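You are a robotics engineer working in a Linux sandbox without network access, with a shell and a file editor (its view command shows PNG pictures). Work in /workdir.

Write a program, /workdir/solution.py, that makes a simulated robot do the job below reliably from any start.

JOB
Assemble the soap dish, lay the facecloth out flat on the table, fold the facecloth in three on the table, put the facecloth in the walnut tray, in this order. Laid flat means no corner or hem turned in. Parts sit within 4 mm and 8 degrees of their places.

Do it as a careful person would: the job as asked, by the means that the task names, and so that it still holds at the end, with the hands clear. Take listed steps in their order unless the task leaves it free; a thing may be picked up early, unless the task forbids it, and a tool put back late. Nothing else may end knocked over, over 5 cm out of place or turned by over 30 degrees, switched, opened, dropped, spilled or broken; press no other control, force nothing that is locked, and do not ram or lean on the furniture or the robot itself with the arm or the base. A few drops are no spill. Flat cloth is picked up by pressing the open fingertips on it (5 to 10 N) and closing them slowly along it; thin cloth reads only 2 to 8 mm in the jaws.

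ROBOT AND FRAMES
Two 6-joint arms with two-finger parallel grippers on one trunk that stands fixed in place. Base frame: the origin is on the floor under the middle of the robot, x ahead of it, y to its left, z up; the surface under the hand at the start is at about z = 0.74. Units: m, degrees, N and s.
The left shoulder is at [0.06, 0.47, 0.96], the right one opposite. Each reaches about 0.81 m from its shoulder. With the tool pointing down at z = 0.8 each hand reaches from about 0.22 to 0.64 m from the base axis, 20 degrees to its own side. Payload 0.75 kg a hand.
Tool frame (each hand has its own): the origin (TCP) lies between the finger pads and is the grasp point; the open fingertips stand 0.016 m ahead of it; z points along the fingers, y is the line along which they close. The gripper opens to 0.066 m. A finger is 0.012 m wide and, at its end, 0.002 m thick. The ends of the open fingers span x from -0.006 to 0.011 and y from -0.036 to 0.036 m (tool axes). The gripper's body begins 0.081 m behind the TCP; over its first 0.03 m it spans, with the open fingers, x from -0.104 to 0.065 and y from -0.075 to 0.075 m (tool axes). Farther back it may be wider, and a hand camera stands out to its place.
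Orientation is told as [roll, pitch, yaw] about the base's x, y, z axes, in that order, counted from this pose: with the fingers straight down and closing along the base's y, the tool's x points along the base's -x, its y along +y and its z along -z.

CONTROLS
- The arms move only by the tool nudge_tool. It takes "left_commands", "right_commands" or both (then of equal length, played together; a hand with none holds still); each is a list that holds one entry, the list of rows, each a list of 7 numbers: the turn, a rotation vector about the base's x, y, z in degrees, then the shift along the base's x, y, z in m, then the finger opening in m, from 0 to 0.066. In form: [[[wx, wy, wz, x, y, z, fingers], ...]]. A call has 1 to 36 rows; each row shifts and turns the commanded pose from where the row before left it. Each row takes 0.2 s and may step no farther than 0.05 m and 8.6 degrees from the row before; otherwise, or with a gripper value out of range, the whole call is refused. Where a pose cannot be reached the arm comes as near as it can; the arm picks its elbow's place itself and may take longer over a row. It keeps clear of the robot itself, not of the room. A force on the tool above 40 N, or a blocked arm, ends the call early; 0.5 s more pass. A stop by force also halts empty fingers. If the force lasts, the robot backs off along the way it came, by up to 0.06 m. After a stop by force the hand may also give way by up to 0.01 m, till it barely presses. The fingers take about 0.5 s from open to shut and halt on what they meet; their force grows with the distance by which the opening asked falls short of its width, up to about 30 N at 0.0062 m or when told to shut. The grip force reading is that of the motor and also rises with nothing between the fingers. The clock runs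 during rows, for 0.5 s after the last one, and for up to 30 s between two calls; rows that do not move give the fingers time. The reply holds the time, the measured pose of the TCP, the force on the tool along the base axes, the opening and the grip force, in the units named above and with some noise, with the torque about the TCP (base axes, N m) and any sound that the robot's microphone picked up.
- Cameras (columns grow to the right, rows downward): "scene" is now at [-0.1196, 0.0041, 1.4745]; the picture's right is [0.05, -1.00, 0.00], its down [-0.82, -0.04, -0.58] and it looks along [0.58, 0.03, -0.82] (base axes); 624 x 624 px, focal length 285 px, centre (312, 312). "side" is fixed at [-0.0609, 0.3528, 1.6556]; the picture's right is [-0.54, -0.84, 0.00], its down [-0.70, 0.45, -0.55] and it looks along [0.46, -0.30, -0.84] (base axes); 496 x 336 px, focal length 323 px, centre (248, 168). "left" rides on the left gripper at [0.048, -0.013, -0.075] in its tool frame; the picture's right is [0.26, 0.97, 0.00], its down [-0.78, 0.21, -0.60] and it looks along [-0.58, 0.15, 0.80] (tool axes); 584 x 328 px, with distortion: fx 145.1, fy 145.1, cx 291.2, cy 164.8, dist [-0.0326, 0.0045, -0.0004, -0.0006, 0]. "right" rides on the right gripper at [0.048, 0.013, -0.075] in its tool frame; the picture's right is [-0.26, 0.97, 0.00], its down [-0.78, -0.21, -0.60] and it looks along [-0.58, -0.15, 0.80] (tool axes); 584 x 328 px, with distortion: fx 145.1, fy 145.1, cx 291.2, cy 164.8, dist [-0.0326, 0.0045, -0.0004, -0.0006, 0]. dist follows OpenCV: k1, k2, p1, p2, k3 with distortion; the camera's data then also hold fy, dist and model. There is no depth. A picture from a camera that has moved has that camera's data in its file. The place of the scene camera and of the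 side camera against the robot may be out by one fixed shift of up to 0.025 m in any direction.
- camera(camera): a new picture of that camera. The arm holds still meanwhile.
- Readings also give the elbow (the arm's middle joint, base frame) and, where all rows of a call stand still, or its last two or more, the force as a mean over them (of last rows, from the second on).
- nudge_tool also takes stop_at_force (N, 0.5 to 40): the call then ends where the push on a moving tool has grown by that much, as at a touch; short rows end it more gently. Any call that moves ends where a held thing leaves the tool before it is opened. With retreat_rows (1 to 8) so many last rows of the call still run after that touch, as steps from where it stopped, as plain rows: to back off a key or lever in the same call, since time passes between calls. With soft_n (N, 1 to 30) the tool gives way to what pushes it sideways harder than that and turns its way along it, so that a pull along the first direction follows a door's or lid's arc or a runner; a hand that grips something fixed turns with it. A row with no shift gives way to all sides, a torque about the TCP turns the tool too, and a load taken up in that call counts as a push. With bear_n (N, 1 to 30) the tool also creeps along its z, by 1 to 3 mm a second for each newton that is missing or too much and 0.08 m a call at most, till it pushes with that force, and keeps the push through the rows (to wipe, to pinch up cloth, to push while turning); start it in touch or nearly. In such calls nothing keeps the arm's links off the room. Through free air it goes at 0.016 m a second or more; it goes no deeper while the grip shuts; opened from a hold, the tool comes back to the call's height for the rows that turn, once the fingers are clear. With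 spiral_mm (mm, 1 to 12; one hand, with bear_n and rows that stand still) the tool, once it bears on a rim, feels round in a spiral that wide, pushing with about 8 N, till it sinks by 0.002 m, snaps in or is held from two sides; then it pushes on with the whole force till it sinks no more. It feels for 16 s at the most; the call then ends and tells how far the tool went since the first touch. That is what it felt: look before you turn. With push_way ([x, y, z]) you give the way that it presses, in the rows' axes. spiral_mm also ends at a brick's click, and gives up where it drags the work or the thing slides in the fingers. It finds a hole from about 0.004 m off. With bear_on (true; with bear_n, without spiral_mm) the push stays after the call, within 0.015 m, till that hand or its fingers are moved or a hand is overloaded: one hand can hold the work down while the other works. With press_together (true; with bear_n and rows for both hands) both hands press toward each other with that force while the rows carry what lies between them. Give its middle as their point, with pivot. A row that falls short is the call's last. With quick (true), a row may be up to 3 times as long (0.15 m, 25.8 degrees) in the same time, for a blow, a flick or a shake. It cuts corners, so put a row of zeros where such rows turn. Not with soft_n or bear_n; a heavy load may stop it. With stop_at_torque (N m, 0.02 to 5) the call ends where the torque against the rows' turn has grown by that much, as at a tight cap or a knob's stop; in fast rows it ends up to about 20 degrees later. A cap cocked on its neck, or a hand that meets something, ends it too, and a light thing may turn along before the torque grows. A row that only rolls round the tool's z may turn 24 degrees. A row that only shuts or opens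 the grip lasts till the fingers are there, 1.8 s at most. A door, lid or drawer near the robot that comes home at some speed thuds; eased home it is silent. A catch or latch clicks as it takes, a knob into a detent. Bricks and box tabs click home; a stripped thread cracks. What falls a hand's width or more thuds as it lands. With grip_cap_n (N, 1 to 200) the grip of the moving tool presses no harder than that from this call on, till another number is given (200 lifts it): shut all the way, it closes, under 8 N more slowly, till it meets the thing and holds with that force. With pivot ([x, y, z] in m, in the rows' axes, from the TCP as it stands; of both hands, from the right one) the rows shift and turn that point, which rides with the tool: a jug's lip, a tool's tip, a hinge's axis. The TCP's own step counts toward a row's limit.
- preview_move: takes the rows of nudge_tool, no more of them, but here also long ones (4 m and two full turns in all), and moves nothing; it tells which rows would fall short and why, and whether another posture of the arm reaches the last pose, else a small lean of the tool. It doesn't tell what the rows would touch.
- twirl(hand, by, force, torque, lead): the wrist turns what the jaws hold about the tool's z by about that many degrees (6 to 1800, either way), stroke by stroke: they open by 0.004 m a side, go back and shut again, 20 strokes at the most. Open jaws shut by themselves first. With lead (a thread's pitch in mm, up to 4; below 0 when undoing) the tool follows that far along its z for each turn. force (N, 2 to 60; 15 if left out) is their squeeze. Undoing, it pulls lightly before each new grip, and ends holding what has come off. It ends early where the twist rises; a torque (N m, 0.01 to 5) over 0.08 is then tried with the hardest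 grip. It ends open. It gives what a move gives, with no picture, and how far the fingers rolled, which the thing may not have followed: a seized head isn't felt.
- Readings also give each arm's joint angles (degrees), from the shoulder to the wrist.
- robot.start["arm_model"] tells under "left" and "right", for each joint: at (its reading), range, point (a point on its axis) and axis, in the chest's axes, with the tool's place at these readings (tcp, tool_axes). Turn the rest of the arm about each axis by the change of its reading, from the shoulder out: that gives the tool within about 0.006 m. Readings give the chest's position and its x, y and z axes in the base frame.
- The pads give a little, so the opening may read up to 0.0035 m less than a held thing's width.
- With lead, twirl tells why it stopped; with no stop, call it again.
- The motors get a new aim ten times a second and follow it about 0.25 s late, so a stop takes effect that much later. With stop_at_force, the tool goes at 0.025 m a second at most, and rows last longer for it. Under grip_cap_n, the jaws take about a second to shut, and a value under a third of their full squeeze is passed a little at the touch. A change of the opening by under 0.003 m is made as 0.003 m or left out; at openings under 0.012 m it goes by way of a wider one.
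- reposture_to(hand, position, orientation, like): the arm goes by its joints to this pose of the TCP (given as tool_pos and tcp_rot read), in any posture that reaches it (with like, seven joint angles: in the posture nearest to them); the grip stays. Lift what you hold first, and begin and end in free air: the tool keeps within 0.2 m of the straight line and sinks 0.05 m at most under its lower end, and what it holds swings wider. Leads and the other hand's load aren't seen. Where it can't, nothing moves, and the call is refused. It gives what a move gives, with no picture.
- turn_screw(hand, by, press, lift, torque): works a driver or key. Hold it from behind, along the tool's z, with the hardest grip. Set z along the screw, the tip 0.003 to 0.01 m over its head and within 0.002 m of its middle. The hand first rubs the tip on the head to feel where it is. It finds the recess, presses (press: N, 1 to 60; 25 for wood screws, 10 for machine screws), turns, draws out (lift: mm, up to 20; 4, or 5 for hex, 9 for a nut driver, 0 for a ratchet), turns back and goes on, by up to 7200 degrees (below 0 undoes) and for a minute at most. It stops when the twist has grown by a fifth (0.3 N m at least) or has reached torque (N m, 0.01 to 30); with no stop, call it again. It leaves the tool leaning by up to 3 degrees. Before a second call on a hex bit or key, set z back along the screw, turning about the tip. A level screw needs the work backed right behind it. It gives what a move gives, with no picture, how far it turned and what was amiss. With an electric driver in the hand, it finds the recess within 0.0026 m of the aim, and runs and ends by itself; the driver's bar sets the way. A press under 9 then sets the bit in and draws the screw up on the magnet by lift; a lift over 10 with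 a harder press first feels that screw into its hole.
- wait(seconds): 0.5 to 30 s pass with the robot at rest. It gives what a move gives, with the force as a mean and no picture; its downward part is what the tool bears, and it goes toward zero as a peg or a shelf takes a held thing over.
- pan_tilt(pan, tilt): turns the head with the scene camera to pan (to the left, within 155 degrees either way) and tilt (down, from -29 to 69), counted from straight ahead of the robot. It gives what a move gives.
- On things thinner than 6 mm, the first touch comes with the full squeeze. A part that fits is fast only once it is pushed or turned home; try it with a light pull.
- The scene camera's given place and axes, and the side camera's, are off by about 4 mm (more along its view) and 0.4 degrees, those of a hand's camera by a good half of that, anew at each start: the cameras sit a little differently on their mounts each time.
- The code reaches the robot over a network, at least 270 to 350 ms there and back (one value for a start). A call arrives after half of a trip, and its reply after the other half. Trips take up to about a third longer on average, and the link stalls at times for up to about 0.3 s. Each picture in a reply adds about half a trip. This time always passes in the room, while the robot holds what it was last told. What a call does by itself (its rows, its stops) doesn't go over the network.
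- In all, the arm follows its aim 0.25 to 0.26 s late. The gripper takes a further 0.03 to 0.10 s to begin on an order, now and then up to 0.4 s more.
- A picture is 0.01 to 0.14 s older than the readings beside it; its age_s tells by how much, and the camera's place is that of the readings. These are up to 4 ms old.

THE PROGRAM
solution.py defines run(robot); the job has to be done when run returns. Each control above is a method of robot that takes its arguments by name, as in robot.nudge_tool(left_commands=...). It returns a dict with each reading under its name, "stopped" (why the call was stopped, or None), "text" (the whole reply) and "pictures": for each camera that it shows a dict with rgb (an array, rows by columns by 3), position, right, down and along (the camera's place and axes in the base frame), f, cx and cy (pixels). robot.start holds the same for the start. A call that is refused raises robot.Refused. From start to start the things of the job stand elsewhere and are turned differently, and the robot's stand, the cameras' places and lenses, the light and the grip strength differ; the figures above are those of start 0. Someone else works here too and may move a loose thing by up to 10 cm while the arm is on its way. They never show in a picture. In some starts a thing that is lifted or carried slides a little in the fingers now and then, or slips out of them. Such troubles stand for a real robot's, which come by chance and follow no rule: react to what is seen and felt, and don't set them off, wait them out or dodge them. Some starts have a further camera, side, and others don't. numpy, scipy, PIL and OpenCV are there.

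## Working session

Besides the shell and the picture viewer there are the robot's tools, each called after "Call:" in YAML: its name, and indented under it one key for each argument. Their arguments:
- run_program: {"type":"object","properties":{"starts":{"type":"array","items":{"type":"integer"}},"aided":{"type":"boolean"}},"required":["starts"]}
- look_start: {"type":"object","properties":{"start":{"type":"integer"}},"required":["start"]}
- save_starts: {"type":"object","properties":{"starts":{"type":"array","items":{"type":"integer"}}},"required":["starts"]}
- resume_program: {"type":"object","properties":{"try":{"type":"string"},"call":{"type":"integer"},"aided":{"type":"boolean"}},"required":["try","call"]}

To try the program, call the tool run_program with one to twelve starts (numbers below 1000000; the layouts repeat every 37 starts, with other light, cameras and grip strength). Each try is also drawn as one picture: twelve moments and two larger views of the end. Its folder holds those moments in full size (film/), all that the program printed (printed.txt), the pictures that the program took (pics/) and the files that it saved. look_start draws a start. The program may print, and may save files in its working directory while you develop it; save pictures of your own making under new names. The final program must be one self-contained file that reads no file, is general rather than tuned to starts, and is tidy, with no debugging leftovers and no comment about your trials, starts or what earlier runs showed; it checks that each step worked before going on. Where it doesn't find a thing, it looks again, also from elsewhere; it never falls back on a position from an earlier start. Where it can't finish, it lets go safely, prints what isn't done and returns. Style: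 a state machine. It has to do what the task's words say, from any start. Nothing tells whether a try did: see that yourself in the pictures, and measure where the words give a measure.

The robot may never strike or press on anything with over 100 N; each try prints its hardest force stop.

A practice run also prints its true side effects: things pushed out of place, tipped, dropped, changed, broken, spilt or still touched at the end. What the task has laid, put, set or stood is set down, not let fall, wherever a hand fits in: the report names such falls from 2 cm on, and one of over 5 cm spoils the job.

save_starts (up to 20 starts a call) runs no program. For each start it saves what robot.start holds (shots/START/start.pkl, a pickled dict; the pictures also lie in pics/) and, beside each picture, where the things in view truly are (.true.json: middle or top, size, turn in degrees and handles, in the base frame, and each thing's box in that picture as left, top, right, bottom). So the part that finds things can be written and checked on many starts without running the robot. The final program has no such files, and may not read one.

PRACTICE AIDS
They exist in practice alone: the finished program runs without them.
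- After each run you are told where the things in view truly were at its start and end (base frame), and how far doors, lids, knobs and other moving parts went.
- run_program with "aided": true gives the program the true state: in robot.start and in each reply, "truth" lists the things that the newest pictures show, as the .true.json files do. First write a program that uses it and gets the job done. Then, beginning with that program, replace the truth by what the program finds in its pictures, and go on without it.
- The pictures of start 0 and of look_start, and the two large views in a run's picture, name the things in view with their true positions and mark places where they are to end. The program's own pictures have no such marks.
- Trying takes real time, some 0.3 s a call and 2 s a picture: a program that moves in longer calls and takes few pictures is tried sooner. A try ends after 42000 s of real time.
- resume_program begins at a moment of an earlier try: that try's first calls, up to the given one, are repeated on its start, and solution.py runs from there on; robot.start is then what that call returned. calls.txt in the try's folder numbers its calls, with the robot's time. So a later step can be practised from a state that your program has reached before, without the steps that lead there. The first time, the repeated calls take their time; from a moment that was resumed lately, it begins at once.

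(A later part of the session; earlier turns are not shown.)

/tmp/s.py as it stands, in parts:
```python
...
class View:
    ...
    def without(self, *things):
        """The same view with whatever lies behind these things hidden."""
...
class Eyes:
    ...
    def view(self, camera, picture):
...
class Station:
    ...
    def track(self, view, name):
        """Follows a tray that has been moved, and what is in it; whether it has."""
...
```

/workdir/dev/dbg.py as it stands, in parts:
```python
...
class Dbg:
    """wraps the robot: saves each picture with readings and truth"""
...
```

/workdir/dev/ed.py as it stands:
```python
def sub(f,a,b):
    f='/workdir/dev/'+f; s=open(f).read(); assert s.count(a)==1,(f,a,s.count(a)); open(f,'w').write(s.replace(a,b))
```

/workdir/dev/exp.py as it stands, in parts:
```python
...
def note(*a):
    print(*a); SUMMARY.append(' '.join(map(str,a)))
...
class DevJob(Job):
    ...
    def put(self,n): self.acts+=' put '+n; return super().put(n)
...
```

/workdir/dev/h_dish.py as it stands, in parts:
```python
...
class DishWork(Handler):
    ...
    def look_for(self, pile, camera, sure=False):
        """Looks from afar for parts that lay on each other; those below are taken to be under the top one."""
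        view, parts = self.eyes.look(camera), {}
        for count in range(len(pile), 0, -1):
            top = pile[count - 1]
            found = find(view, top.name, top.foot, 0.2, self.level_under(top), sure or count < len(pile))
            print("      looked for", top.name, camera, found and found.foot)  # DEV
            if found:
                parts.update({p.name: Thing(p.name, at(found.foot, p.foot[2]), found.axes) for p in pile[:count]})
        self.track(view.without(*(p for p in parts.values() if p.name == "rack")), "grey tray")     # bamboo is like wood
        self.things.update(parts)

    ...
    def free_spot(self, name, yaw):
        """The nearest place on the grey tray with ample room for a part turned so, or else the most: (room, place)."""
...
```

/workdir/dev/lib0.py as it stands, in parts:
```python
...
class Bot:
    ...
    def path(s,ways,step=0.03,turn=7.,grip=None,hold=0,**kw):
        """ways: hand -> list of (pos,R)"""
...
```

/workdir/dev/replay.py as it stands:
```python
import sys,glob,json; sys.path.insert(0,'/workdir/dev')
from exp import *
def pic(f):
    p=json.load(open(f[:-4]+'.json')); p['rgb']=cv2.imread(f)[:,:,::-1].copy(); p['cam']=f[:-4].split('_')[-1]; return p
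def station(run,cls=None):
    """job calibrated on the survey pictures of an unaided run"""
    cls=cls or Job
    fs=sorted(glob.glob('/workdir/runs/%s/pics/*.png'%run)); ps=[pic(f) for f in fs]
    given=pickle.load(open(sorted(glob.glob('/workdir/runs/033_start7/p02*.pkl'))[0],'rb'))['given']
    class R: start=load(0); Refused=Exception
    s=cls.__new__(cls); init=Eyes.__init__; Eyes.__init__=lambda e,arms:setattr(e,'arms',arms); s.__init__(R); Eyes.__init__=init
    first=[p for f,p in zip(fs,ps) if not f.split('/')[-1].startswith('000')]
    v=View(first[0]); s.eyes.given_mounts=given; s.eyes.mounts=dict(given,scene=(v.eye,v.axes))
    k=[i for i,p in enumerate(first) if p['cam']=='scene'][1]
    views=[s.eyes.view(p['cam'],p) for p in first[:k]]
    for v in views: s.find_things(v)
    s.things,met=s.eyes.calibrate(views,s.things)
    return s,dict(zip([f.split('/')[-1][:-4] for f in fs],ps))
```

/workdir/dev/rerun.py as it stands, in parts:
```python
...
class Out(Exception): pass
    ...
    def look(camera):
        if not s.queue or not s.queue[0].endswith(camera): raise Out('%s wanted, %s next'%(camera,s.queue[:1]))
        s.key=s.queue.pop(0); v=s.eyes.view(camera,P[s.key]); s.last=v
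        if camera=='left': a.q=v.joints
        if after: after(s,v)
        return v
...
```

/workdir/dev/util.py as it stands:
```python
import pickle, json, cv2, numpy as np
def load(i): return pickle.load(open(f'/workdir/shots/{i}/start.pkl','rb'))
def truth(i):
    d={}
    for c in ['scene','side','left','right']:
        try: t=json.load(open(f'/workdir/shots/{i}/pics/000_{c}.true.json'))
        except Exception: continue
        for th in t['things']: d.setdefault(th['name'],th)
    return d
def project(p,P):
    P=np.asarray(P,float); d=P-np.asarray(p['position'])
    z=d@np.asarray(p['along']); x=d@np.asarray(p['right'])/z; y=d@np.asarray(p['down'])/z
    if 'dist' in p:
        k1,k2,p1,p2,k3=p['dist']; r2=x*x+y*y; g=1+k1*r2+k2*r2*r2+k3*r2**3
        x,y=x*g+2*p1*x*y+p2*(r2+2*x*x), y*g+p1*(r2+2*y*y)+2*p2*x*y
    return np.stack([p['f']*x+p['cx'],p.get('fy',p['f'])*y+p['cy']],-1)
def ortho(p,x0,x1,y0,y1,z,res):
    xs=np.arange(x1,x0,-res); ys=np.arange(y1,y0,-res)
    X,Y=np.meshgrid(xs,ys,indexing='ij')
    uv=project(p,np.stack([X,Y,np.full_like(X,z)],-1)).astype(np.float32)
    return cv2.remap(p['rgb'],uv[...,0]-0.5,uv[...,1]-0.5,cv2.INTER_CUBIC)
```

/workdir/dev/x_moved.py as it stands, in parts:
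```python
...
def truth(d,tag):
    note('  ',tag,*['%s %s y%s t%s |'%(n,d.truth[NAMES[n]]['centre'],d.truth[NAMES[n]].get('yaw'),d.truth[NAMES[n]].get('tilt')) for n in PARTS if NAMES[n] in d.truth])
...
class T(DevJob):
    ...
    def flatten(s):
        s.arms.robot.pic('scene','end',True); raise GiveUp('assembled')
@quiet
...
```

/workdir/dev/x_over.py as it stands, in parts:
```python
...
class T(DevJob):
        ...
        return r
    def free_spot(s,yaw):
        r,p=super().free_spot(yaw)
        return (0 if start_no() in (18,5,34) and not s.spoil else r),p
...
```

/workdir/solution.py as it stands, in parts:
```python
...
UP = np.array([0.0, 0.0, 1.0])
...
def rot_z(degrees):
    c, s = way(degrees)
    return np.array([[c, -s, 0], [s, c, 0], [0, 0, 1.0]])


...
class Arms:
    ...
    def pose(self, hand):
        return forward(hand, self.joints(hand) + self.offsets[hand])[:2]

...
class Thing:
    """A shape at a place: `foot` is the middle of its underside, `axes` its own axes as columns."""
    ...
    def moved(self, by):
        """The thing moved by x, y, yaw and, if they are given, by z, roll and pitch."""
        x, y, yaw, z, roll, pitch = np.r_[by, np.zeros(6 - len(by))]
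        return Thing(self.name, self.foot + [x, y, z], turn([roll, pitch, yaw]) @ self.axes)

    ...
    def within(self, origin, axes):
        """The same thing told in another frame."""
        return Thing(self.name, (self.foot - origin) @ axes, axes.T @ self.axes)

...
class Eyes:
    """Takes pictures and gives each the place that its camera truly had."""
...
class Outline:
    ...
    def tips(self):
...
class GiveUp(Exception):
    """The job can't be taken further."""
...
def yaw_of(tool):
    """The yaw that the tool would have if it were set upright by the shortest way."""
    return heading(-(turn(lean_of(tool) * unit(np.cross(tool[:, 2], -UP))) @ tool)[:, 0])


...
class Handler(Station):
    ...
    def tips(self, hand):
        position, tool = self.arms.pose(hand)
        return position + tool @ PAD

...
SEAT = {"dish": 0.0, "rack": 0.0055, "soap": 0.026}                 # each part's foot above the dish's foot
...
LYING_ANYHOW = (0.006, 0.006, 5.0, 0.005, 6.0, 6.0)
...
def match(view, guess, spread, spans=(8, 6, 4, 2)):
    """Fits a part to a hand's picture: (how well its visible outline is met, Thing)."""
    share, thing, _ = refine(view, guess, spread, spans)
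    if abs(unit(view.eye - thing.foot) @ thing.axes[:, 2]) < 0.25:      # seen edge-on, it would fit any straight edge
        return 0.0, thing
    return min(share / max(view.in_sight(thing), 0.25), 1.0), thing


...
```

```bash
cd /workdir/dev && python3 - <<'E'
from ed import sub
sub('h_dish.py','''        self.track(view.without(*(p for p in parts.values() if p.name == "rack")), "grey tray")     # bamboo is like wood
''','''        bamboo = [part for part in parts.values() if part.name == "rack"]       # it would pass for bare table
        self.track(view.without(*bamboo), "grey tray")
''')
sub('x_over.py','''    def free_spot(s,yaw):
        r,p=super().free_spot(yaw)''','''    def free_spot(s,n,yaw):
        r,p=super().free_spot(n,yaw)''')
E
cd .. && python3 dev/join.py && cp solution.py /tmp/s.py && awk 'length>120' solution.py; diff dev/v84.py.txt solution.py
```

```text
1941 lines
794a795,802
> def stands_out(view, thing):
>     """Whether a thing is much lighter than most of what lies round it, as a lit patch of a tray is not."""
>     rim, outward = thing.shape.sides()
>     inside, around = (view.sample(view.shades, view.pixels(thing.foot + 0.013 * UP + ring @ thing.axes.T)[None])[..., 0]
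>                       for ring in (0.6 * rim, rim + 0.009 * outward))
>     return np.median(inside) - np.percentile(around, 75) > 0.2
> 
> 
802,804c810,813
<         scores[thing] = likeness + 0.5 * refine_from_afar(view, thing)[0]
<         if scores[thing] > 1:
<             return thing
---
>         if name != "dish" or stands_out(view, thing):
>             scores[thing] = likeness + 0.5 * refine_from_afar(view, thing)[0]
>             if scores[thing] > 1:
>                 return thing
1450a1460
> AMPLE = 0.035                                                       # room between parts that lie side by side
1569c1579
<     def look_for(self, pile, camera):
---
>     def look_for(self, pile, camera, sure=False):
1571,1573c1581
<         self.travel({FITTER: ASIDE[FITTER] if camera == "scene" else viewpoint(FITTER, pile[0].foot, 0.28, 0, 12)})
<         view = self.eyes.look(camera)
<         self.track(view, "grey tray")
---
>         view, parts = self.eyes.look(camera), {}
1576c1584
<             found = find(view, top.name, top.foot, 0.2, self.level_under(top), sure=count < len(pile))
---
>             found = find(view, top.name, top.foot, 0.2, self.level_under(top), sure or count < len(pile))
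1578,1579c1586,1589
<                 for part in pile[:count]:
<                     self.things[part.name] = Thing(part.name, at(found.foot, part.foot[2]), found.axes)
---
>                 parts.update({p.name: Thing(p.name, at(found.foot, p.foot[2]), found.axes) for p in pile[:count]})
>         bamboo = [part for part in parts.values() if part.name == "rack"]       # it would pass for bare table
>         self.track(view.without(*bamboo), "grey tray")
>         self.things.update(parts)
1586a1597
>             self.travel({FITTER: ASIDE[FITTER] if camera == "scene" else viewpoint(FITTER, pile[0].foot, 0.28, 0, 12)})
1704c1715,1716
<         lifted = [Thing(part.name, at(part.foot, height), part.axes) for part in (self.things[goal.name], goal)]
---
>         held = self.in_hand.out_of(*self.arms.pose(FITTER))
>         lifted = [Thing(part.name, at(part.foot, height), part.axes) for part in (held, goal)]
1711a1724,1738
>     def free_spot(self, name, yaw):
>         """The nearest place on the grey tray with ample room for a part turned so, or else the most: (room, place)."""
>         tray, others = self.things["grey tray"], [self.things[other] for other in PARTS if other != name]
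>         rim, span = SHAPES[name].sides()[0] @ rot_z(yaw).T, 0.133 - SHAPES[name].size[0] / 2
>         spots = [at(tray.foot + y * tray.axes[:, 1], TRAY_FLOOR) for y in np.linspace(-span, span, 17)]
>         spots.sort(key=lambda spot: np.linalg.norm(spot - self.tips(FITTER)))
>         rooms = [min(*(other.distance(spot + rim).min() for other in others), AMPLE) for spot in spots]
>         return max(rooms), spots[np.argmax(rooms)]
> 
>     def lay_aside(self, name, height):
>         """Carries the part in the hand at a height to a free place on the grey tray, and lays it down."""
>         yaw = self.things["grey tray"].yaw
>         laid = Thing(name, self.free_spot(name, yaw)[1], rot_z(yaw))
>         self.move_over(laid.turned_over() if self.things[name].on_its_back else laid, height)
> 
1713,1714c1740
<         """Takes a part that has just been examined and sets it in its seat, or back if the dish has been moved."""
<         gone = False
---
>         """Takes a part that has just been examined and sets it in its seat, or aside if the dish has been moved."""
1716,1719c1742,1746
<             origin, height = self.things[name], self.way_in(name)[0].foot[2]
<             gone = self.bring(Thing(name, at(origin.foot, height), origin.axes), 0.012, 1) and not self.lower(name)
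<             if gone:
<                 self.move_over(origin, height)
---
>             part, height = self.things[name], self.way_in(name)[0].foot[2]
>             lifted = Thing(name, at(part.foot, height), part.axes)
>             if self.bring(lifted, 0.012, 1) and not self.lower(name) and self.bring(lifted, 0.012, 1):
>                 self.look_for([self.things[under] for under in PARTS[:PARTS.index(name)]], "scene", sure=True)
>                 self.lay_aside(name, height)
1721,1722d1747
<         if gone:
<             self.look_for(self.pile("dish"), FITTER)
1725d1749
<         """Lays the soap, just examined, on the end of the grey tray that is farther from the dish."""
1727,1729c1751
<             soap, tray = self.things["soap"], self.things["grey tray"]
<             spot = max((tray.foot + y * tray.axes[:, 1] for y in (0.1, -0.1)), key=self.things["dish"].distance)
<             self.move_over(Thing("soap", at(spot, TRAY_FLOOR), rot_z(soap.yaw)), soap.foot[2] + 0.02)
---
>             self.lay_aside("soap", self.things["soap"].foot[2] + 0.02)
1732,1739d1753
<     def free_spot(self, yaw):
<         """Where on the grey tray the rack, turned so, is farthest from the other parts: (how far, place)."""
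<         tray, others = self.things["grey tray"], (self.things["dish"], self.things["soap"])
<         rim = SHAPES["rack"].sides()[0] @ rot_z(yaw).T
<         spots = [at(tray.foot + y * tray.axes[:, 1], TRAY_FLOOR) for y in np.linspace(-0.08, 0.08, 17)]
<         rooms = [min(other.distance(spot + rim).min() for other in others) for spot in spots]
<         return max(rooms), spots[np.argmax(rooms)]
< 
1744c1758
<         tray, (room, spot) = self.things["grey tray"], self.free_spot(SWING_WAY)
---
>         tray, (room, spot) = self.things["grey tray"], self.free_spot("rack", SWING_WAY)
1765c1779
<             lean, yaw = self.in_hand.tilt, self.things["grey tray"].yaw
---
>             lean = self.in_hand.tilt
1767,1768c1781
<                 laid = Thing("rack", self.free_spot(yaw)[1], rot_z(yaw)).turned_over()
<                 self.move_over(laid, self.things["rack"].foot[2] + 0.03)
---
>                 self.lay_aside("rack", self.things["rack"].foot[2] + 0.03)
```

Call:
run_program:
  starts: [650,660,661,662,663,664,665,666,667,668,669,670]

```text
start 650: the program ran to its end; ended at 375 s after 164 calls; force stops 0; side effects: none; picture: runs/086_start650/film.png
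truly, at the start (base frame, m): china soap dish middle [0.318, 0.23, 0.755], turned 7.0 degrees; bamboo soap rack middle [0.305, 0.329, 0.756], turned 7.0 degrees; pink rose soap middle [0.294, 0.416, 0.758], turned 7.0 degrees; facecloth middle [0.537, 0.339, 0.758], its own corners [[0.647, 0.307, 0.743], [0.551, 0.386, 0.743], [0.548, 0.393, 0.759], [0.455, 0.212, 0.743]], 35% lying open; table top [0.588, -0.129, 0.74], turned 90.0 degrees; walnut tray top [0.409, -0.352, 0.746], turned 88.0 degrees; grey soap tray middle [0.307, 0.317, 0.746], turned -83.0 degrees
truly, at the end (base frame, m): china soap dish middle [0.318, 0.228, 0.755], turned 7.0 degrees; bamboo soap rack middle [0.317, 0.228, 0.762], turned 7.0 degrees; pink rose soap middle [0.319, 0.227, 0.785], turned 7.0 degrees; facecloth middle [0.412, -0.344, 0.756], its own corners [[0.536, -0.414, 0.762], [0.266, -0.37, 0.766], [0.273, -0.293, 0.758], [0.546, -0.331, 0.773]], 34% lying open; table top [0.588, -0.129, 0.74], turned 90.0 degrees; walnut tray top [0.409, -0.352, 0.746], turned 88.0 degrees
The job is done.

start 660: the program ran to its end; ended at 344 s after 149 calls; force stops 0; side effects: none; picture: runs/086_start660/film.png
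truly, at the start (base frame, m): china soap dish middle [0.32, 0.24, 0.755], turned 6.0 degrees; bamboo soap rack middle [0.31, 0.339, 0.756], turned 6.0 degrees; pink rose soap middle [0.301, 0.427, 0.758], turned 6.0 degrees; facecloth middle [0.561, 0.348, 0.758], its own corners [[0.685, 0.292, 0.743], [0.577, 0.383, 0.742], [0.595, 0.417, 0.763], [0.498, 0.233, 0.743]], 36% lying open; table top [0.588, -0.129, 0.74], turned 90.0 degrees; walnut tray top [0.424, -0.38, 0.746], turned 92.0 degrees; grey soap tray middle [0.311, 0.327, 0.746], turned -84.0 degrees; walnut tray middle [0.424, -0.38, 0.753], turned -88.0 degrees
truly, at the end (base frame, m): china soap dish middle [0.32, 0.238, 0.755], turned 6.0 degrees; bamboo soap rack middle [0.321, 0.237, 0.762], turned 6.0 degrees; pink rose soap middle [0.319, 0.237, 0.785], turned 6.0 degrees; facecloth middle [0.416, -0.386, 0.758], its own corners [[0.547, -0.34, 0.771], [0.283, -0.382, 0.777], [0.293, -0.464, 0.749], [0.559, -0.424, 0.755]], 33% lying open; table top [0.588, -0.129, 0.74], turned 90.0 degrees; walnut tray top [0.424, -0.38, 0.746], turned 92.0 degrees
The job is done.

start 661: the program ran to its end; ended at 399 s after 172 calls; force stops 0; side effects: none; picture: runs/086_start661/film.png
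truly, at the start (base frame, m): china soap dish middle [0.316, 0.147, 0.755], turned 1.0 degrees; bamboo soap rack middle [0.315, 0.247, 0.756], turned 1.0 degrees; pink rose soap middle [0.323, 0.337, 0.758], turned 174.0 degrees; facecloth middle [0.54, 0.291, 0.758], its own corners [[0.658, 0.28, 0.753], [0.551, 0.336, 0.743], [0.551, 0.375, 0.758], [0.487, 0.166, 0.743]], 34% lying open; table top [0.588, -0.178, 0.74], turned 90.0 degrees; walnut tray top [0.422, -0.424, 0.746], turned 100.0 degrees; grey soap tray middle [0.315, 0.235, 0.746], turned -89.0 degrees
truly, at the end (base frame, m): china soap dish middle [0.316, 0.144, 0.755], turned 0.0 degrees; bamboo soap rack middle [0.315, 0.144, 0.762], turned 1.0 degrees; pink rose soap middle [0.316, 0.145, 0.785], turned -180.0 degrees; facecloth middle [0.425, -0.412, 0.755], its own corners [[0.562, -0.438, 0.767], [0.291, -0.477, 0.768], [0.28, -0.394, 0.757], [0.549, -0.351, 0.761]], 35% lying open; table top [0.588, -0.178, 0.74], turned 90.0 degrees; walnut tray top [0.422, -0.424, 0.746], turned 100.0 degrees; walnut tray middle [0.422, -0.424, 0.753], turned -80.0 degrees
The job is done.

start 662: the program ran to its end; ended at 447 s after 204 calls; force stops 0; side effects: none; picture: runs/086_start662/film.png
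truly, at the start (base frame, m): china soap dish middle [0.301, 0.122, 0.755], turned -3.0 degrees; bamboo soap rack middle [0.306, 0.222, 0.756], turned -3.0 degrees; pink rose soap middle [0.311, 0.31, 0.758], turned -3.0 degrees; facecloth middle [0.575, 0.23, 0.757], its own corners [[0.686, 0.205, 0.743], [0.592, 0.275, 0.743], [0.529, 0.365, 0.761], [0.475, 0.108, 0.744]], 40% lying open; table top [0.588, -0.229, 0.74], turned 90.0 degrees; walnut tray top [0.387, -0.428, 0.746], turned 88.0 degrees; grey soap tray middle [0.306, 0.21, 0.746], turned -93.0 degrees; walnut tray middle [0.387, -0.428, 0.753], turned -92.0 degrees
truly, at the end (base frame, m): china soap dish middle [0.301, 0.12, 0.755], turned -3.0 degrees; bamboo soap rack middle [0.302, 0.119, 0.762], turned -2.0 degrees; pink rose soap middle [0.301, 0.118, 0.785], turned -2.0 degrees; facecloth middle [0.383, -0.423, 0.756], its own corners [[0.511, -0.493, 0.767], [0.239, -0.463, 0.767], [0.248, -0.368, 0.758], [0.523, -0.396, 0.766]], 35% lying open; table top [0.588, -0.229, 0.74], turned 90.0 degrees; walnut tray top [0.387, -0.428, 0.746], turned 88.0 degrees; walnut tray middle [0.387, -0.428, 0.753], turned -92.0 degrees
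The job is done.

start 663: the program ran to its end; ended at 334 s after 149 calls; force stops 0; side effects: none; picture: runs/086_start663/film.png
truly, at the start (base frame, m): china soap dish middle [0.279, 0.247, 0.755], turned -5.0 degrees; bamboo soap rack middle [0.289, 0.346, 0.756], turned -5.0 degrees; pink rose soap middle [0.265, 0.428, 0.758], turned 177.0 degrees; facecloth middle [0.567, 0.328, 0.757], its own corners [[0.676, 0.285, 0.743], [0.581, 0.365, 0.742], [0.598, 0.399, 0.76], [0.506, 0.217, 0.743]], 35% lying open; table top [0.588, -0.128, 0.74], turned 90.0 degrees; walnut tray top [0.394, -0.366, 0.746], turned 99.0 degrees; grey soap tray middle [0.288, 0.335, 0.746], turned -95.0 degrees; walnut tray middle [0.394, -0.366, 0.753], turned -81.0 degrees
truly, at the end (base frame, m): china soap dish middle [0.279, 0.245, 0.755], turned -5.0 degrees; bamboo soap rack middle [0.279, 0.245, 0.762], turned -4.0 degrees; pink rose soap middle [0.278, 0.245, 0.785], turned 175.0 degrees; facecloth middle [0.398, -0.371, 0.758], its own corners [[0.523, -0.303, 0.765], [0.262, -0.379, 0.776], [0.285, -0.462, 0.754], [0.546, -0.387, 0.768]], 34% lying open; table top [0.588, -0.128, 0.74], turned 90.0 degrees; walnut tray top [0.394, -0.366, 0.746], turned 99.0 degrees
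The job is done.

start 664: the program ran to its end; ended at 364 s after 149 calls; force stops 0; side effects: none; picture: runs/086_start664/film.png
truly, at the start (base frame, m): china soap dish middle [0.289, 0.205, 0.755], turned -2.0 degrees; bamboo soap rack middle [0.3, 0.311, 0.756], turned 7.0 degrees; pink rose soap middle [0.306, 0.4, 0.758], turned -8.0 degrees; facecloth middle [0.505, 0.297, 0.758], its own corners [[0.616, 0.278, 0.744], [0.516, 0.345, 0.743], [0.511, 0.346, 0.759], [0.409, 0.171, 0.743]], 35% lying open; table top [0.588, -0.129, 0.74], turned 90.0 degrees; walnut tray top [0.415, -0.338, 0.746], turned 83.0 degrees; grey soap tray middle [0.293, 0.293, 0.746], turned -92.0 degrees
truly, at the end (base frame, m): china soap dish middle [0.29, 0.203, 0.755], turned -2.0 degrees; bamboo soap rack middle [0.29, 0.202, 0.762], turned -2.0 degrees; pink rose soap middle [0.289, 0.202, 0.785], turned -2.0 degrees; facecloth middle [0.423, -0.339, 0.755], its own corners [[0.551, -0.396, 0.768], [0.277, -0.367, 0.773], [0.286, -0.291, 0.758], [0.558, -0.305, 0.762]], 35% lying open; table top [0.588, -0.129, 0.74], turned 90.0 degrees; walnut tray top [0.415, -0.338, 0.746], turned 83.0 degrees
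The job is done.

start 665: the program ran to its end; ended at 572 s after 218 calls; force stops 0; side effects: none; picture: runs/086_start665/film.png
truly, at the start (base frame, m): china soap dish middle [0.316, 0.133, 0.755], turned 2.0 degrees; bamboo soap rack middle [0.312, 0.233, 0.756], turned 2.0 degrees; pink rose soap middle [0.329, 0.307, 0.758], turned 173.0 degrees; facecloth middle [0.533, 0.188, 0.757], its own corners [[0.643, 0.182, 0.763], [0.55, 0.234, 0.743], [0.548, 0.276, 0.758], [0.451, 0.066, 0.743]], 35% lying open; table top [0.588, -0.229, 0.74], turned 90.0 degrees; walnut tray top [0.399, -0.416, 0.746], turned 99.0 degrees; grey soap tray middle [0.313, 0.221, 0.746], turned -88.0 degrees; walnut tray middle [0.399, -0.416, 0.753], turned -81.0 degrees
truly, at the end (base frame, m): china soap dish middle [0.316, 0.131, 0.755], turned 2.0 degrees; bamboo soap rack middle [0.315, 0.13, 0.762], turned 2.0 degrees; pink rose soap middle [0.314, 0.13, 0.785], turned -178.0 degrees; facecloth middle [0.402, -0.42, 0.756], its own corners [[0.525, -0.346, 0.757], [0.262, -0.416, 0.762], [0.28, -0.509, 0.755], [0.543, -0.445, 0.771]], 36% lying open; table top [0.588, -0.229, 0.74], turned 90.0 degrees; walnut tray top [0.399, -0.416, 0.746], turned 99.0 degrees; walnut tray middle [0.399, -0.416, 0.753], turned -81.0 degrees
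The job is done.

start 666: the program ran to its end; ended at 355 s after 162 calls; force stops 0; side effects: none; picture: runs/086_start666/film.png
truly, at the start (base frame, m): china soap dish middle [0.283, 0.198, 0.755], turned -1.0 degrees; bamboo soap rack middle [0.284, 0.298, 0.756], turned -1.0 degrees; pink rose soap middle [0.285, 0.386, 0.758], turned -1.0 degrees; facecloth middle [0.536, 0.316, 0.757], its own corners [[0.64, 0.279, 0.753], [0.553, 0.354, 0.742], [0.555, 0.388, 0.756], [0.485, 0.198, 0.743]], 35% lying open; table top [0.588, -0.129, 0.74], turned 90.0 degrees; walnut tray top [0.416, -0.32, 0.746], turned 74.0 degrees; grey soap tray middle [0.284, 0.286, 0.746], turned -91.0 degrees; walnut tray middle [0.416, -0.32, 0.753], turned -106.0 degrees
truly, at the end (base frame, m): china soap dish middle [0.283, 0.195, 0.755], turned -1.0 degrees; bamboo soap rack middle [0.283, 0.195, 0.762], turned 0.0 degrees; pink rose soap middle [0.283, 0.196, 0.785], turned 0.0 degrees; facecloth middle [0.406, -0.319, 0.758], its own corners [[0.545, -0.319, 0.772], [0.282, -0.256, 0.771], [0.255, -0.341, 0.76], [0.518, -0.411, 0.757]], 35% lying open; table top [0.588, -0.129, 0.74], turned 90.0 degrees; walnut tray top [0.416, -0.32, 0.746], turned 74.0 degrees
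The job is done.

start 667: the program ran to its end; ended at 384 s after 160 calls; force stops 0; side effects: none; picture: runs/086_start667/film.png
truly, at the start (base frame, m): china soap dish middle [0.271, 0.165, 0.755], turned 0.0 degrees; bamboo soap rack middle [0.271, 0.265, 0.756], turned 0.0 degrees; pink rose soap middle [0.27, 0.353, 0.758], turned 0.0 degrees; facecloth middle [0.524, 0.217, 0.757], its own corners [[0.64, 0.216, 0.746], [0.529, 0.264, 0.743], [0.527, 0.277, 0.759], [0.442, 0.08, 0.743]], 35% lying open; table top [0.588, -0.178, 0.74], turned 90.0 degrees; walnut tray top [0.386, -0.408, 0.746], turned 92.0 degrees; grey soap tray middle [0.271, 0.253, 0.746], turned -90.0 degrees
truly, at the end (base frame, m): china soap dish middle [0.271, 0.162, 0.755], turned 0.0 degrees; bamboo soap rack middle [0.271, 0.163, 0.762], turned 1.0 degrees; pink rose soap middle [0.271, 0.161, 0.785], turned 1.0 degrees; facecloth middle [0.384, -0.394, 0.758], its own corners [[0.516, -0.459, 0.756], [0.243, -0.45, 0.756], [0.256, -0.377, 0.782], [0.519, -0.369, 0.773]], 33% lying open; table top [0.588, -0.178, 0.74], turned 90.0 degrees; walnut tray top [0.386, -0.408, 0.746], turned 92.0 degrees; walnut tray middle [0.386, -0.408, 0.753], turned -88.0 degrees
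The job is done.

start 668: the program ran to its end; ended at 367 s after 149 calls; force stops 0; side effects: none; picture: runs/086_start668/film.png
truly, at the start (base frame, m): china soap dish middle [0.286, 0.238, 0.755], turned 2.0 degrees; bamboo soap rack middle [0.3, 0.353, 0.756], turned -173.0 degrees; pink rose soap middle [0.28, 0.426, 0.758], turned 2.0 degrees; facecloth middle [0.541, 0.34, 0.758], its own corners [[0.65, 0.362, 0.763], [0.539, 0.389, 0.743], [0.528, 0.413, 0.768], [0.479, 0.19, 0.743]], 36% lying open; table top [0.588, -0.129, 0.74], turned 90.0 degrees; walnut tray top [0.387, -0.327, 0.746], turned 83.0 degrees; grey soap tray middle [0.283, 0.326, 0.746], turned -88.0 degrees; walnut tray middle [0.387, -0.327, 0.753], turned -97.0 degrees
truly, at the end (base frame, m): china soap dish middle [0.286, 0.235, 0.755], turned 2.0 degrees; bamboo soap rack middle [0.287, 0.234, 0.762], turned -178.0 degrees; pink rose soap middle [0.286, 0.234, 0.785], turned 2.0 degrees; facecloth middle [0.393, -0.309, 0.757], its own corners [[0.517, -0.396, 0.754], [0.252, -0.345, 0.759], [0.26, -0.257, 0.776], [0.529, -0.309, 0.773]], 34% lying open; table top [0.588, -0.129, 0.74], turned 90.0 degrees; walnut tray top [0.387, -0.327, 0.746], turned 83.0 degrees
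The job is done.

start 669: the program ran to its end; ended at 567 s after 220 calls; force stops 0; side effects: none; picture: runs/086_start669/film.png
truly, at the start (base frame, m): china soap dish middle [0.289, 0.099, 0.755], turned 3.0 degrees; bamboo soap rack middle [0.283, 0.199, 0.756], turned 3.0 degrees; pink rose soap middle [0.278, 0.287, 0.758], turned 3.0 degrees; facecloth middle [0.533, 0.24, 0.757], its own corners [[0.652, 0.215, 0.747], [0.547, 0.288, 0.743], [0.497, 0.37, 0.764], [0.451, 0.122, 0.743]], 38% lying open; table top [0.588, -0.229, 0.74], turned 90.0 degrees; walnut tray top [0.397, -0.441, 0.746], turned 69.0 degrees; grey soap tray middle [0.284, 0.187, 0.746], turned -87.0 degrees
truly, at the end (base frame, m): china soap dish middle [0.289, 0.095, 0.755], turned 3.0 degrees; bamboo soap rack middle [0.288, 0.096, 0.762], turned 3.0 degrees; pink rose soap middle [0.288, 0.097, 0.785], turned 3.0 degrees; facecloth middle [0.397, -0.44, 0.755], its own corners [[0.54, -0.435, 0.756], [0.274, -0.363, 0.757], [0.248, -0.448, 0.765], [0.511, -0.523, 0.768]], 35% lying open; table top [0.588, -0.229, 0.74], turned 90.0 degrees; walnut tray top [0.397, -0.441, 0.746], turned 69.0 degrees; walnut tray middle [0.397, -0.441, 0.753], turned -111.0 degrees
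The job is done.

start 670: the program ran to its end; ended at 355 s after 149 calls; force stops 0; side effects: none; picture: runs/086_start670/film.png
truly, at the start (base frame, m): china soap dish middle [0.298, 0.232, 0.755], turned -4.0 degrees; bamboo soap rack middle [0.305, 0.331, 0.756], turned -4.0 degrees; pink rose soap middle [0.311, 0.419, 0.758], turned -4.0 degrees; facecloth middle [0.539, 0.309, 0.757], its own corners [[0.655, 0.307, 0.746], [0.544, 0.357, 0.743], [0.537, 0.38, 0.762], [0.458, 0.172, 0.744]], 36% lying open; table top [0.588, -0.129, 0.74], turned 90.0 degrees; walnut tray top [0.412, -0.357, 0.746], turned 89.0 degrees; grey soap tray middle [0.304, 0.319, 0.746], turned -94.0 degrees; walnut tray middle [0.412, -0.357, 0.753], turned -91.0 degrees
truly, at the end (base frame, m): china soap dish middle [0.298, 0.229, 0.755], turned -4.0 degrees; bamboo soap rack middle [0.297, 0.229, 0.762], turned -3.0 degrees; pink rose soap middle [0.298, 0.229, 0.785], turned -3.0 degrees; facecloth middle [0.414, -0.351, 0.757], its own corners [[0.546, -0.417, 0.749], [0.274, -0.405, 0.758], [0.275, -0.316, 0.769], [0.547, -0.338, 0.772]], 35% lying open; table top [0.588, -0.129, 0.74], turned 90.0 degrees; walnut tray top [0.412, -0.357, 0.746], turned 89.0 degrees
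The job is done.
```

```bash
cd /workdir && python3 dev/t_final.py 086 0 6 && cp view/s.png view/s1.png && python3 dev/t_final.py 086 6 12 && cp view/s.png view/s2.png; cat dev/x_res.py; sed -n 55,82p runs/084_start650/calls.txt; cat dev/t_asm.py
```

```text
import sys; sys.path.insert(0,'/workdir/dev')
from exp import *
@quiet
def run(robot):
    d,s=resume(robot,'046')
    s.doubtful=np.array([[0.26,0.14],[0.26,-0.14]])
    for k in range(5):
        d.tag='flatten'; s.acts=s.info=''; n=d.n
        lf=s.lies_flat; fl=[]
        def lies(o):
            fl.append(o.flaw(s.corners) if s.corners else -1); return False
        s.lies_flat=lies
        s.flatten(); s.lies_flat=lf
        note('p%d'%n,s.info,'flaw %.2f'%fl[0],s.acts)
55 104.3 s camera
56 106.6 s nudge_tool
57 107.9 s wait
58 109.9 s nudge_tool
59 111.7 s nudge_tool
60 113.0 s wait
61 113.4 s camera
62 117.1 s nudge_tool
63 118.4 s wait
64 118.9 s camera
65 120.6 s nudge_tool
66 122.0 s wait
67 122.3 s camera
68 123.8 s nudge_tool
69 125.1 s wait
70 125.6 s camera
71 129.9 s nudge_tool
72 131.3 s wait
73 131.7 s camera
74 133.6 s nudge_tool
75 135.1 s wait
76 135.4 s camera
77 137.9 s nudge_tool
78 139.4 s nudge_tool
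79 142.3 s nudge_tool
80 142.6 s camera
81 146.8 s nudge_tool
82 148.2 s wait
import sys,glob,cv2,numpy as np
rows=[]; N=14
for s in sys.argv[1].split(','):
    d=sorted(glob.glob('/workdir/runs/*_start%s'%s))[-1]
    sc=[f.split('/')[-1] for f in sorted(glob.glob(d+'/pics/*_scene.png'))]
    fs=[f for f in sorted(glob.glob(d+'/pics/*_left.png')) if sc[2]<f.split('/')[-1]<sc[3]]
    ims=[]
    for f in fs:
        im=cv2.resize(cv2.imread(f)[30:260,177:407],(118,118),interpolation=cv2.INTER_AREA)
        cv2.putText(im,s+' '+f.split('/')[-1][:3],(2,10),0,0.38,(0,0,255),1); ims.append(im)
    while len(ims)%N: ims.append(0*ims[0])
    rows+=[np.hstack(ims[i:i+N]) for i in range(0,len(ims),N)]
cv2.imwrite('/workdir/view/s.png',np.vstack(rows))
```

View /workdir/view/s1.png

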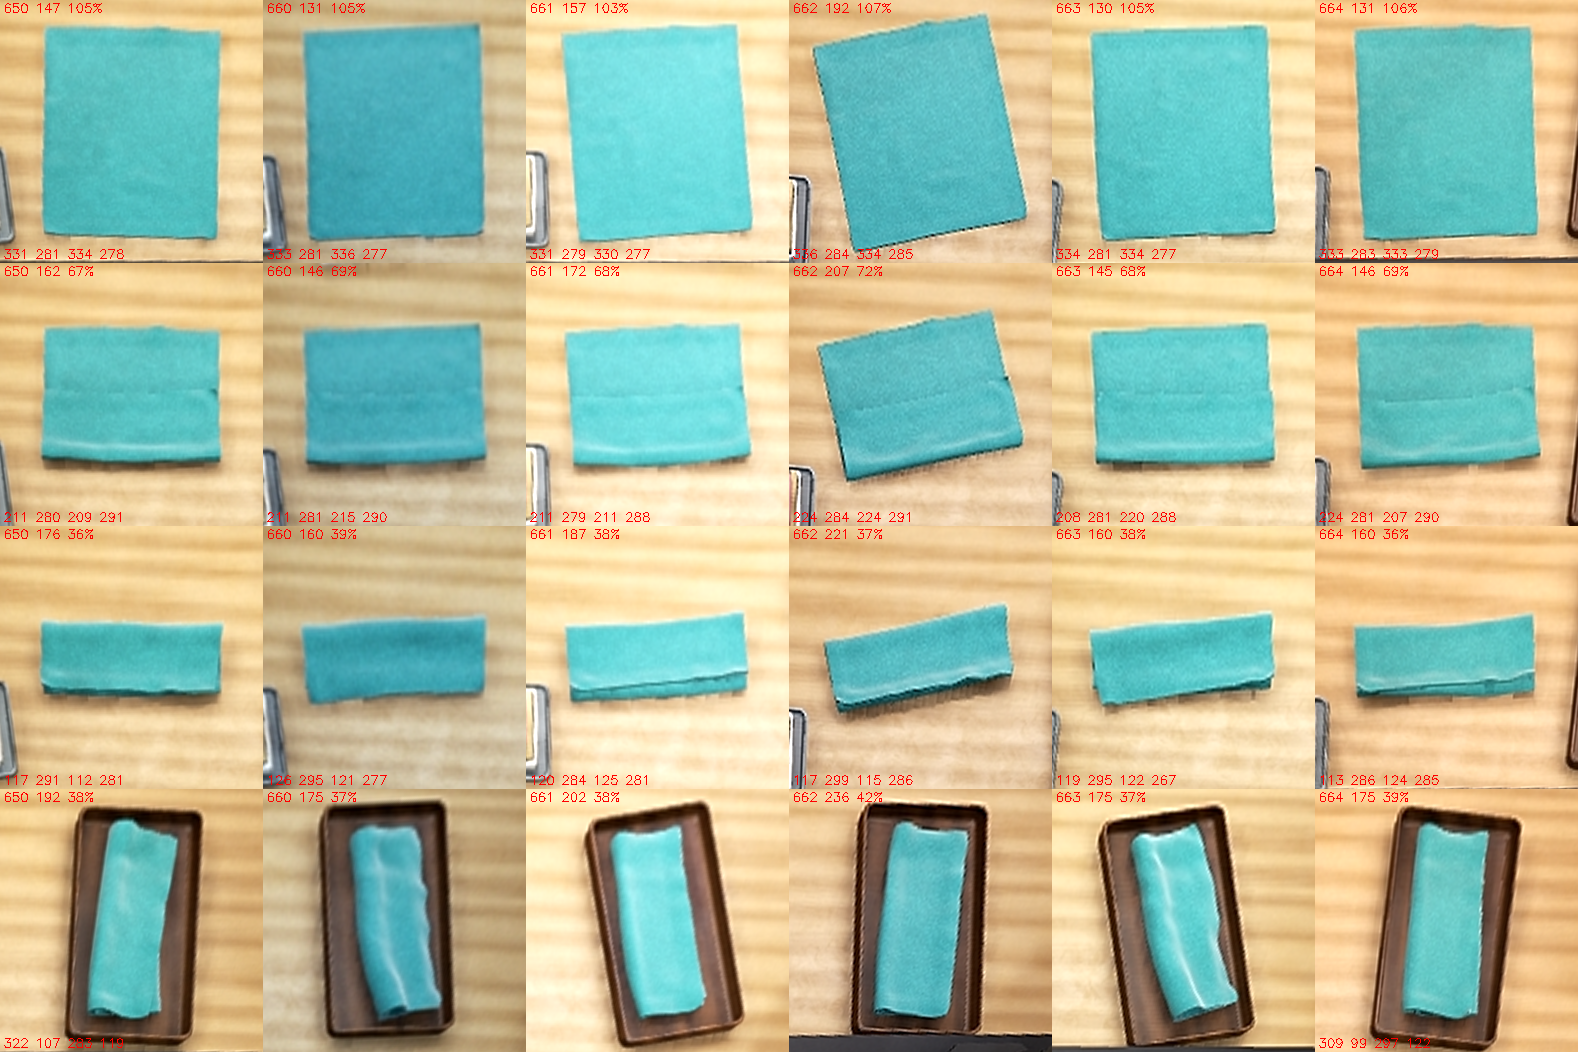

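View /workdir/view/s2.png

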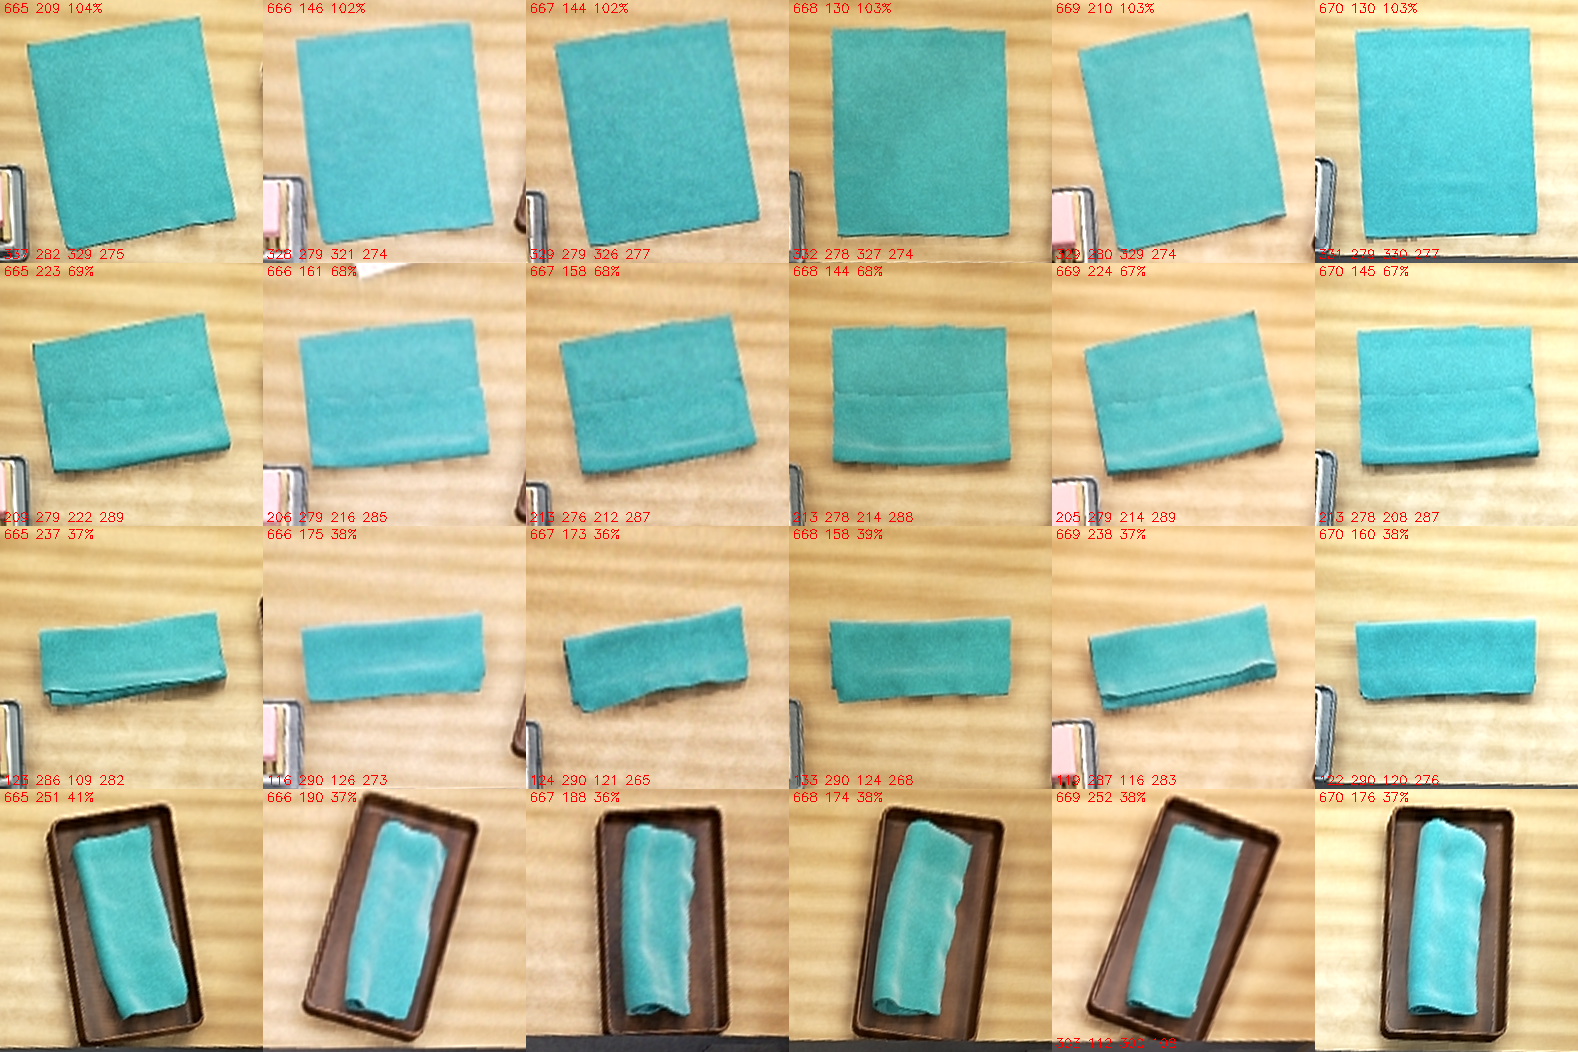

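```bash
cd /workdir/dev && python3 - <<'E'
from rerun import *
s,P=station('084_start650')
pickle.dump(dict(mounts=s.eyes.mounts,given=s.eyes.given_mounts,offsets=s.arms.offsets,things=s.things),open('/tmp/c650.pkl','wb'))
E
cat > x_650.py <<'E'
import sys; sys.path.insert(0,'/workdir/dev')
from exp import *
from x_moved import truth
class T(DevJob):
    acts=''; first=True
    def take(s,name):
        if s.first and s.arms.jaw['left']==0:
            s.first=False; pose=s.arms.pose('left')
            q,soap=match(s.eyes.look('left'),Thing('soap',s.tips('left')-0.009*UP,rot_z(yaw_of(pose[1]))),LYING_ANYHOW)
            s.things['soap']=soap; s.in_hand=soap.within(*pose); return True
        return super().take(name)
    def look_for(s,pile,camera,sure=False):
        super().look_for(pile,camera,sure); note('   looked',camera,sure,*['%s %s'%(n,s.things[n].foot) for n in ('grey tray','dish')])
    def lay_aside(s,name,h):
        super().lay_aside(name,h); d=s.arms.robot; d.pic('left','aside',True); truth(d,'aside')
    def flatten(s):
        s.arms.robot.pic('scene','end',True); raise GiveUp('assembled')
@quiet
def run(robot):
    d=Dbg(robot); c=pickle.load(open('/tmp/c650.pkl','rb'))
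    init=Eyes.__init__; Eyes.__init__=lambda e,arms:setattr(e,'arms',arms); s=T(d); Eyes.__init__=init
    s.arms.offsets=c['offsets']; s.eyes.mounts=c['mounts']; s.eyes.given_mounts=c['given']; s.things=c['things']
    dish=s.things['dish']=s.things['dish'].moved([0,-0.002,0]); s.things['rack']=Thing('rack',dish.foot+SEAT['rack']*UP,dish.axes)
    s.MOST_VISITS=dict(s.MOST_VISITS,assemble=8,explore=1)
    if s.arms.jaw['left']==0: s.put('soap')
    try: s.run('assemble')
    except GiveUp as e: truth(d,str(e))
E
python3 -c "import x_650" && cp x_650.py ../solution.py
```

```text
(no output)
```

Call:
resume_program:
  try: "084_start650"
  call: 60
  aided: true

```text
start 650: the program ran to its end; ended at 194 s after 64 calls; force stops 0; side effects: none; picture: runs/087_start650/film.png
truly, at the start (base frame, m): china soap dish middle [0.318, 0.23, 0.755], turned 7.0 degrees; bamboo soap rack middle [0.305, 0.329, 0.756], turned 7.0 degrees; pink rose soap middle [0.294, 0.416, 0.758], turned 7.0 degrees; facecloth middle [0.537, 0.339, 0.758], its own corners [[0.647, 0.307, 0.743], [0.551, 0.386, 0.743], [0.548, 0.393, 0.759], [0.455, 0.212, 0.743]], 35% lying open; table top [0.588, -0.129, 0.74], turned 90.0 degrees; walnut tray top [0.409, -0.352, 0.746], turned 88.0 degrees; grey soap tray middle [0.307, 0.317, 0.746], turned -83.0 degrees
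truly, at the end (base frame, m): china soap dish middle [0.318, 0.225, 0.755], turned 8.0 degrees; bamboo soap rack middle [0.318, 0.224, 0.762], turned 8.0 degrees; pink rose soap middle [0.319, 0.224, 0.785], turned 8.0 degrees; facecloth middle [0.537, 0.339, 0.758], its own corners [[0.647, 0.307, 0.743], [0.551, 0.386, 0.743], [0.548, 0.393, 0.759], [0.455, 0.212, 0.743]], 35% lying open; table top [0.588, -0.129, 0.74], turned 90.0 degrees; walnut tray top [0.409, -0.352, 0.746], turned 88.0 degrees
assemble p6 c59  put soap
assemble p18 c63 
   assembled dish [0.318, 0.225, 0.755] y8.0 t0 | rack [0.318, 0.224, 0.762] y8.0 t0 | soap [0.319, 0.224, 0.785] y8.0 t0 |
```

Call:
resume_program:
  try: "084_start650"
  call: 78
  aided: true

```text
start 650: the program ran to its end; ended at 188 s after 34 calls; force stops 0; side effects: none; picture: runs/088_start650/film.png
truly, at the start (base frame, m): china soap dish middle [0.318, 0.23, 0.755], turned 7.0 degrees; bamboo soap rack middle [0.305, 0.329, 0.756], turned 7.0 degrees; pink rose soap middle [0.294, 0.416, 0.758], turned 7.0 degrees; facecloth middle [0.537, 0.339, 0.758], its own corners [[0.647, 0.307, 0.743], [0.551, 0.386, 0.743], [0.548, 0.393, 0.759], [0.455, 0.212, 0.743]], 35% lying open; table top [0.588, -0.129, 0.74], turned 90.0 degrees; walnut tray top [0.409, -0.352, 0.746], turned 88.0 degrees; grey soap tray middle [0.307, 0.317, 0.746], turned -83.0 degrees
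truly, at the end (base frame, m): china soap dish middle [0.318, 0.227, 0.755], turned 7.0 degrees; bamboo soap rack middle [0.317, 0.226, 0.762], turned 7.0 degrees; pink rose soap middle [0.318, 0.226, 0.785], turned 7.0 degrees; facecloth middle [0.537, 0.339, 0.758], its own corners [[0.647, 0.307, 0.743], [0.551, 0.386, 0.743], [0.548, 0.393, 0.759], [0.455, 0.212, 0.743]], 35% lying open; table top [0.588, -0.129, 0.74], turned 90.0 degrees; walnut tray top [0.409, -0.352, 0.746], turned 88.0 degrees
assemble p0 c29  put soap
assemble p8 c33 
   assembled dish [0.318, 0.227, 0.755] y7.0 t0 | rack [0.317, 0.226, 0.762] y7.0 t0 | soap [0.318, 0.226, 0.785] y7.0 t0 |
```

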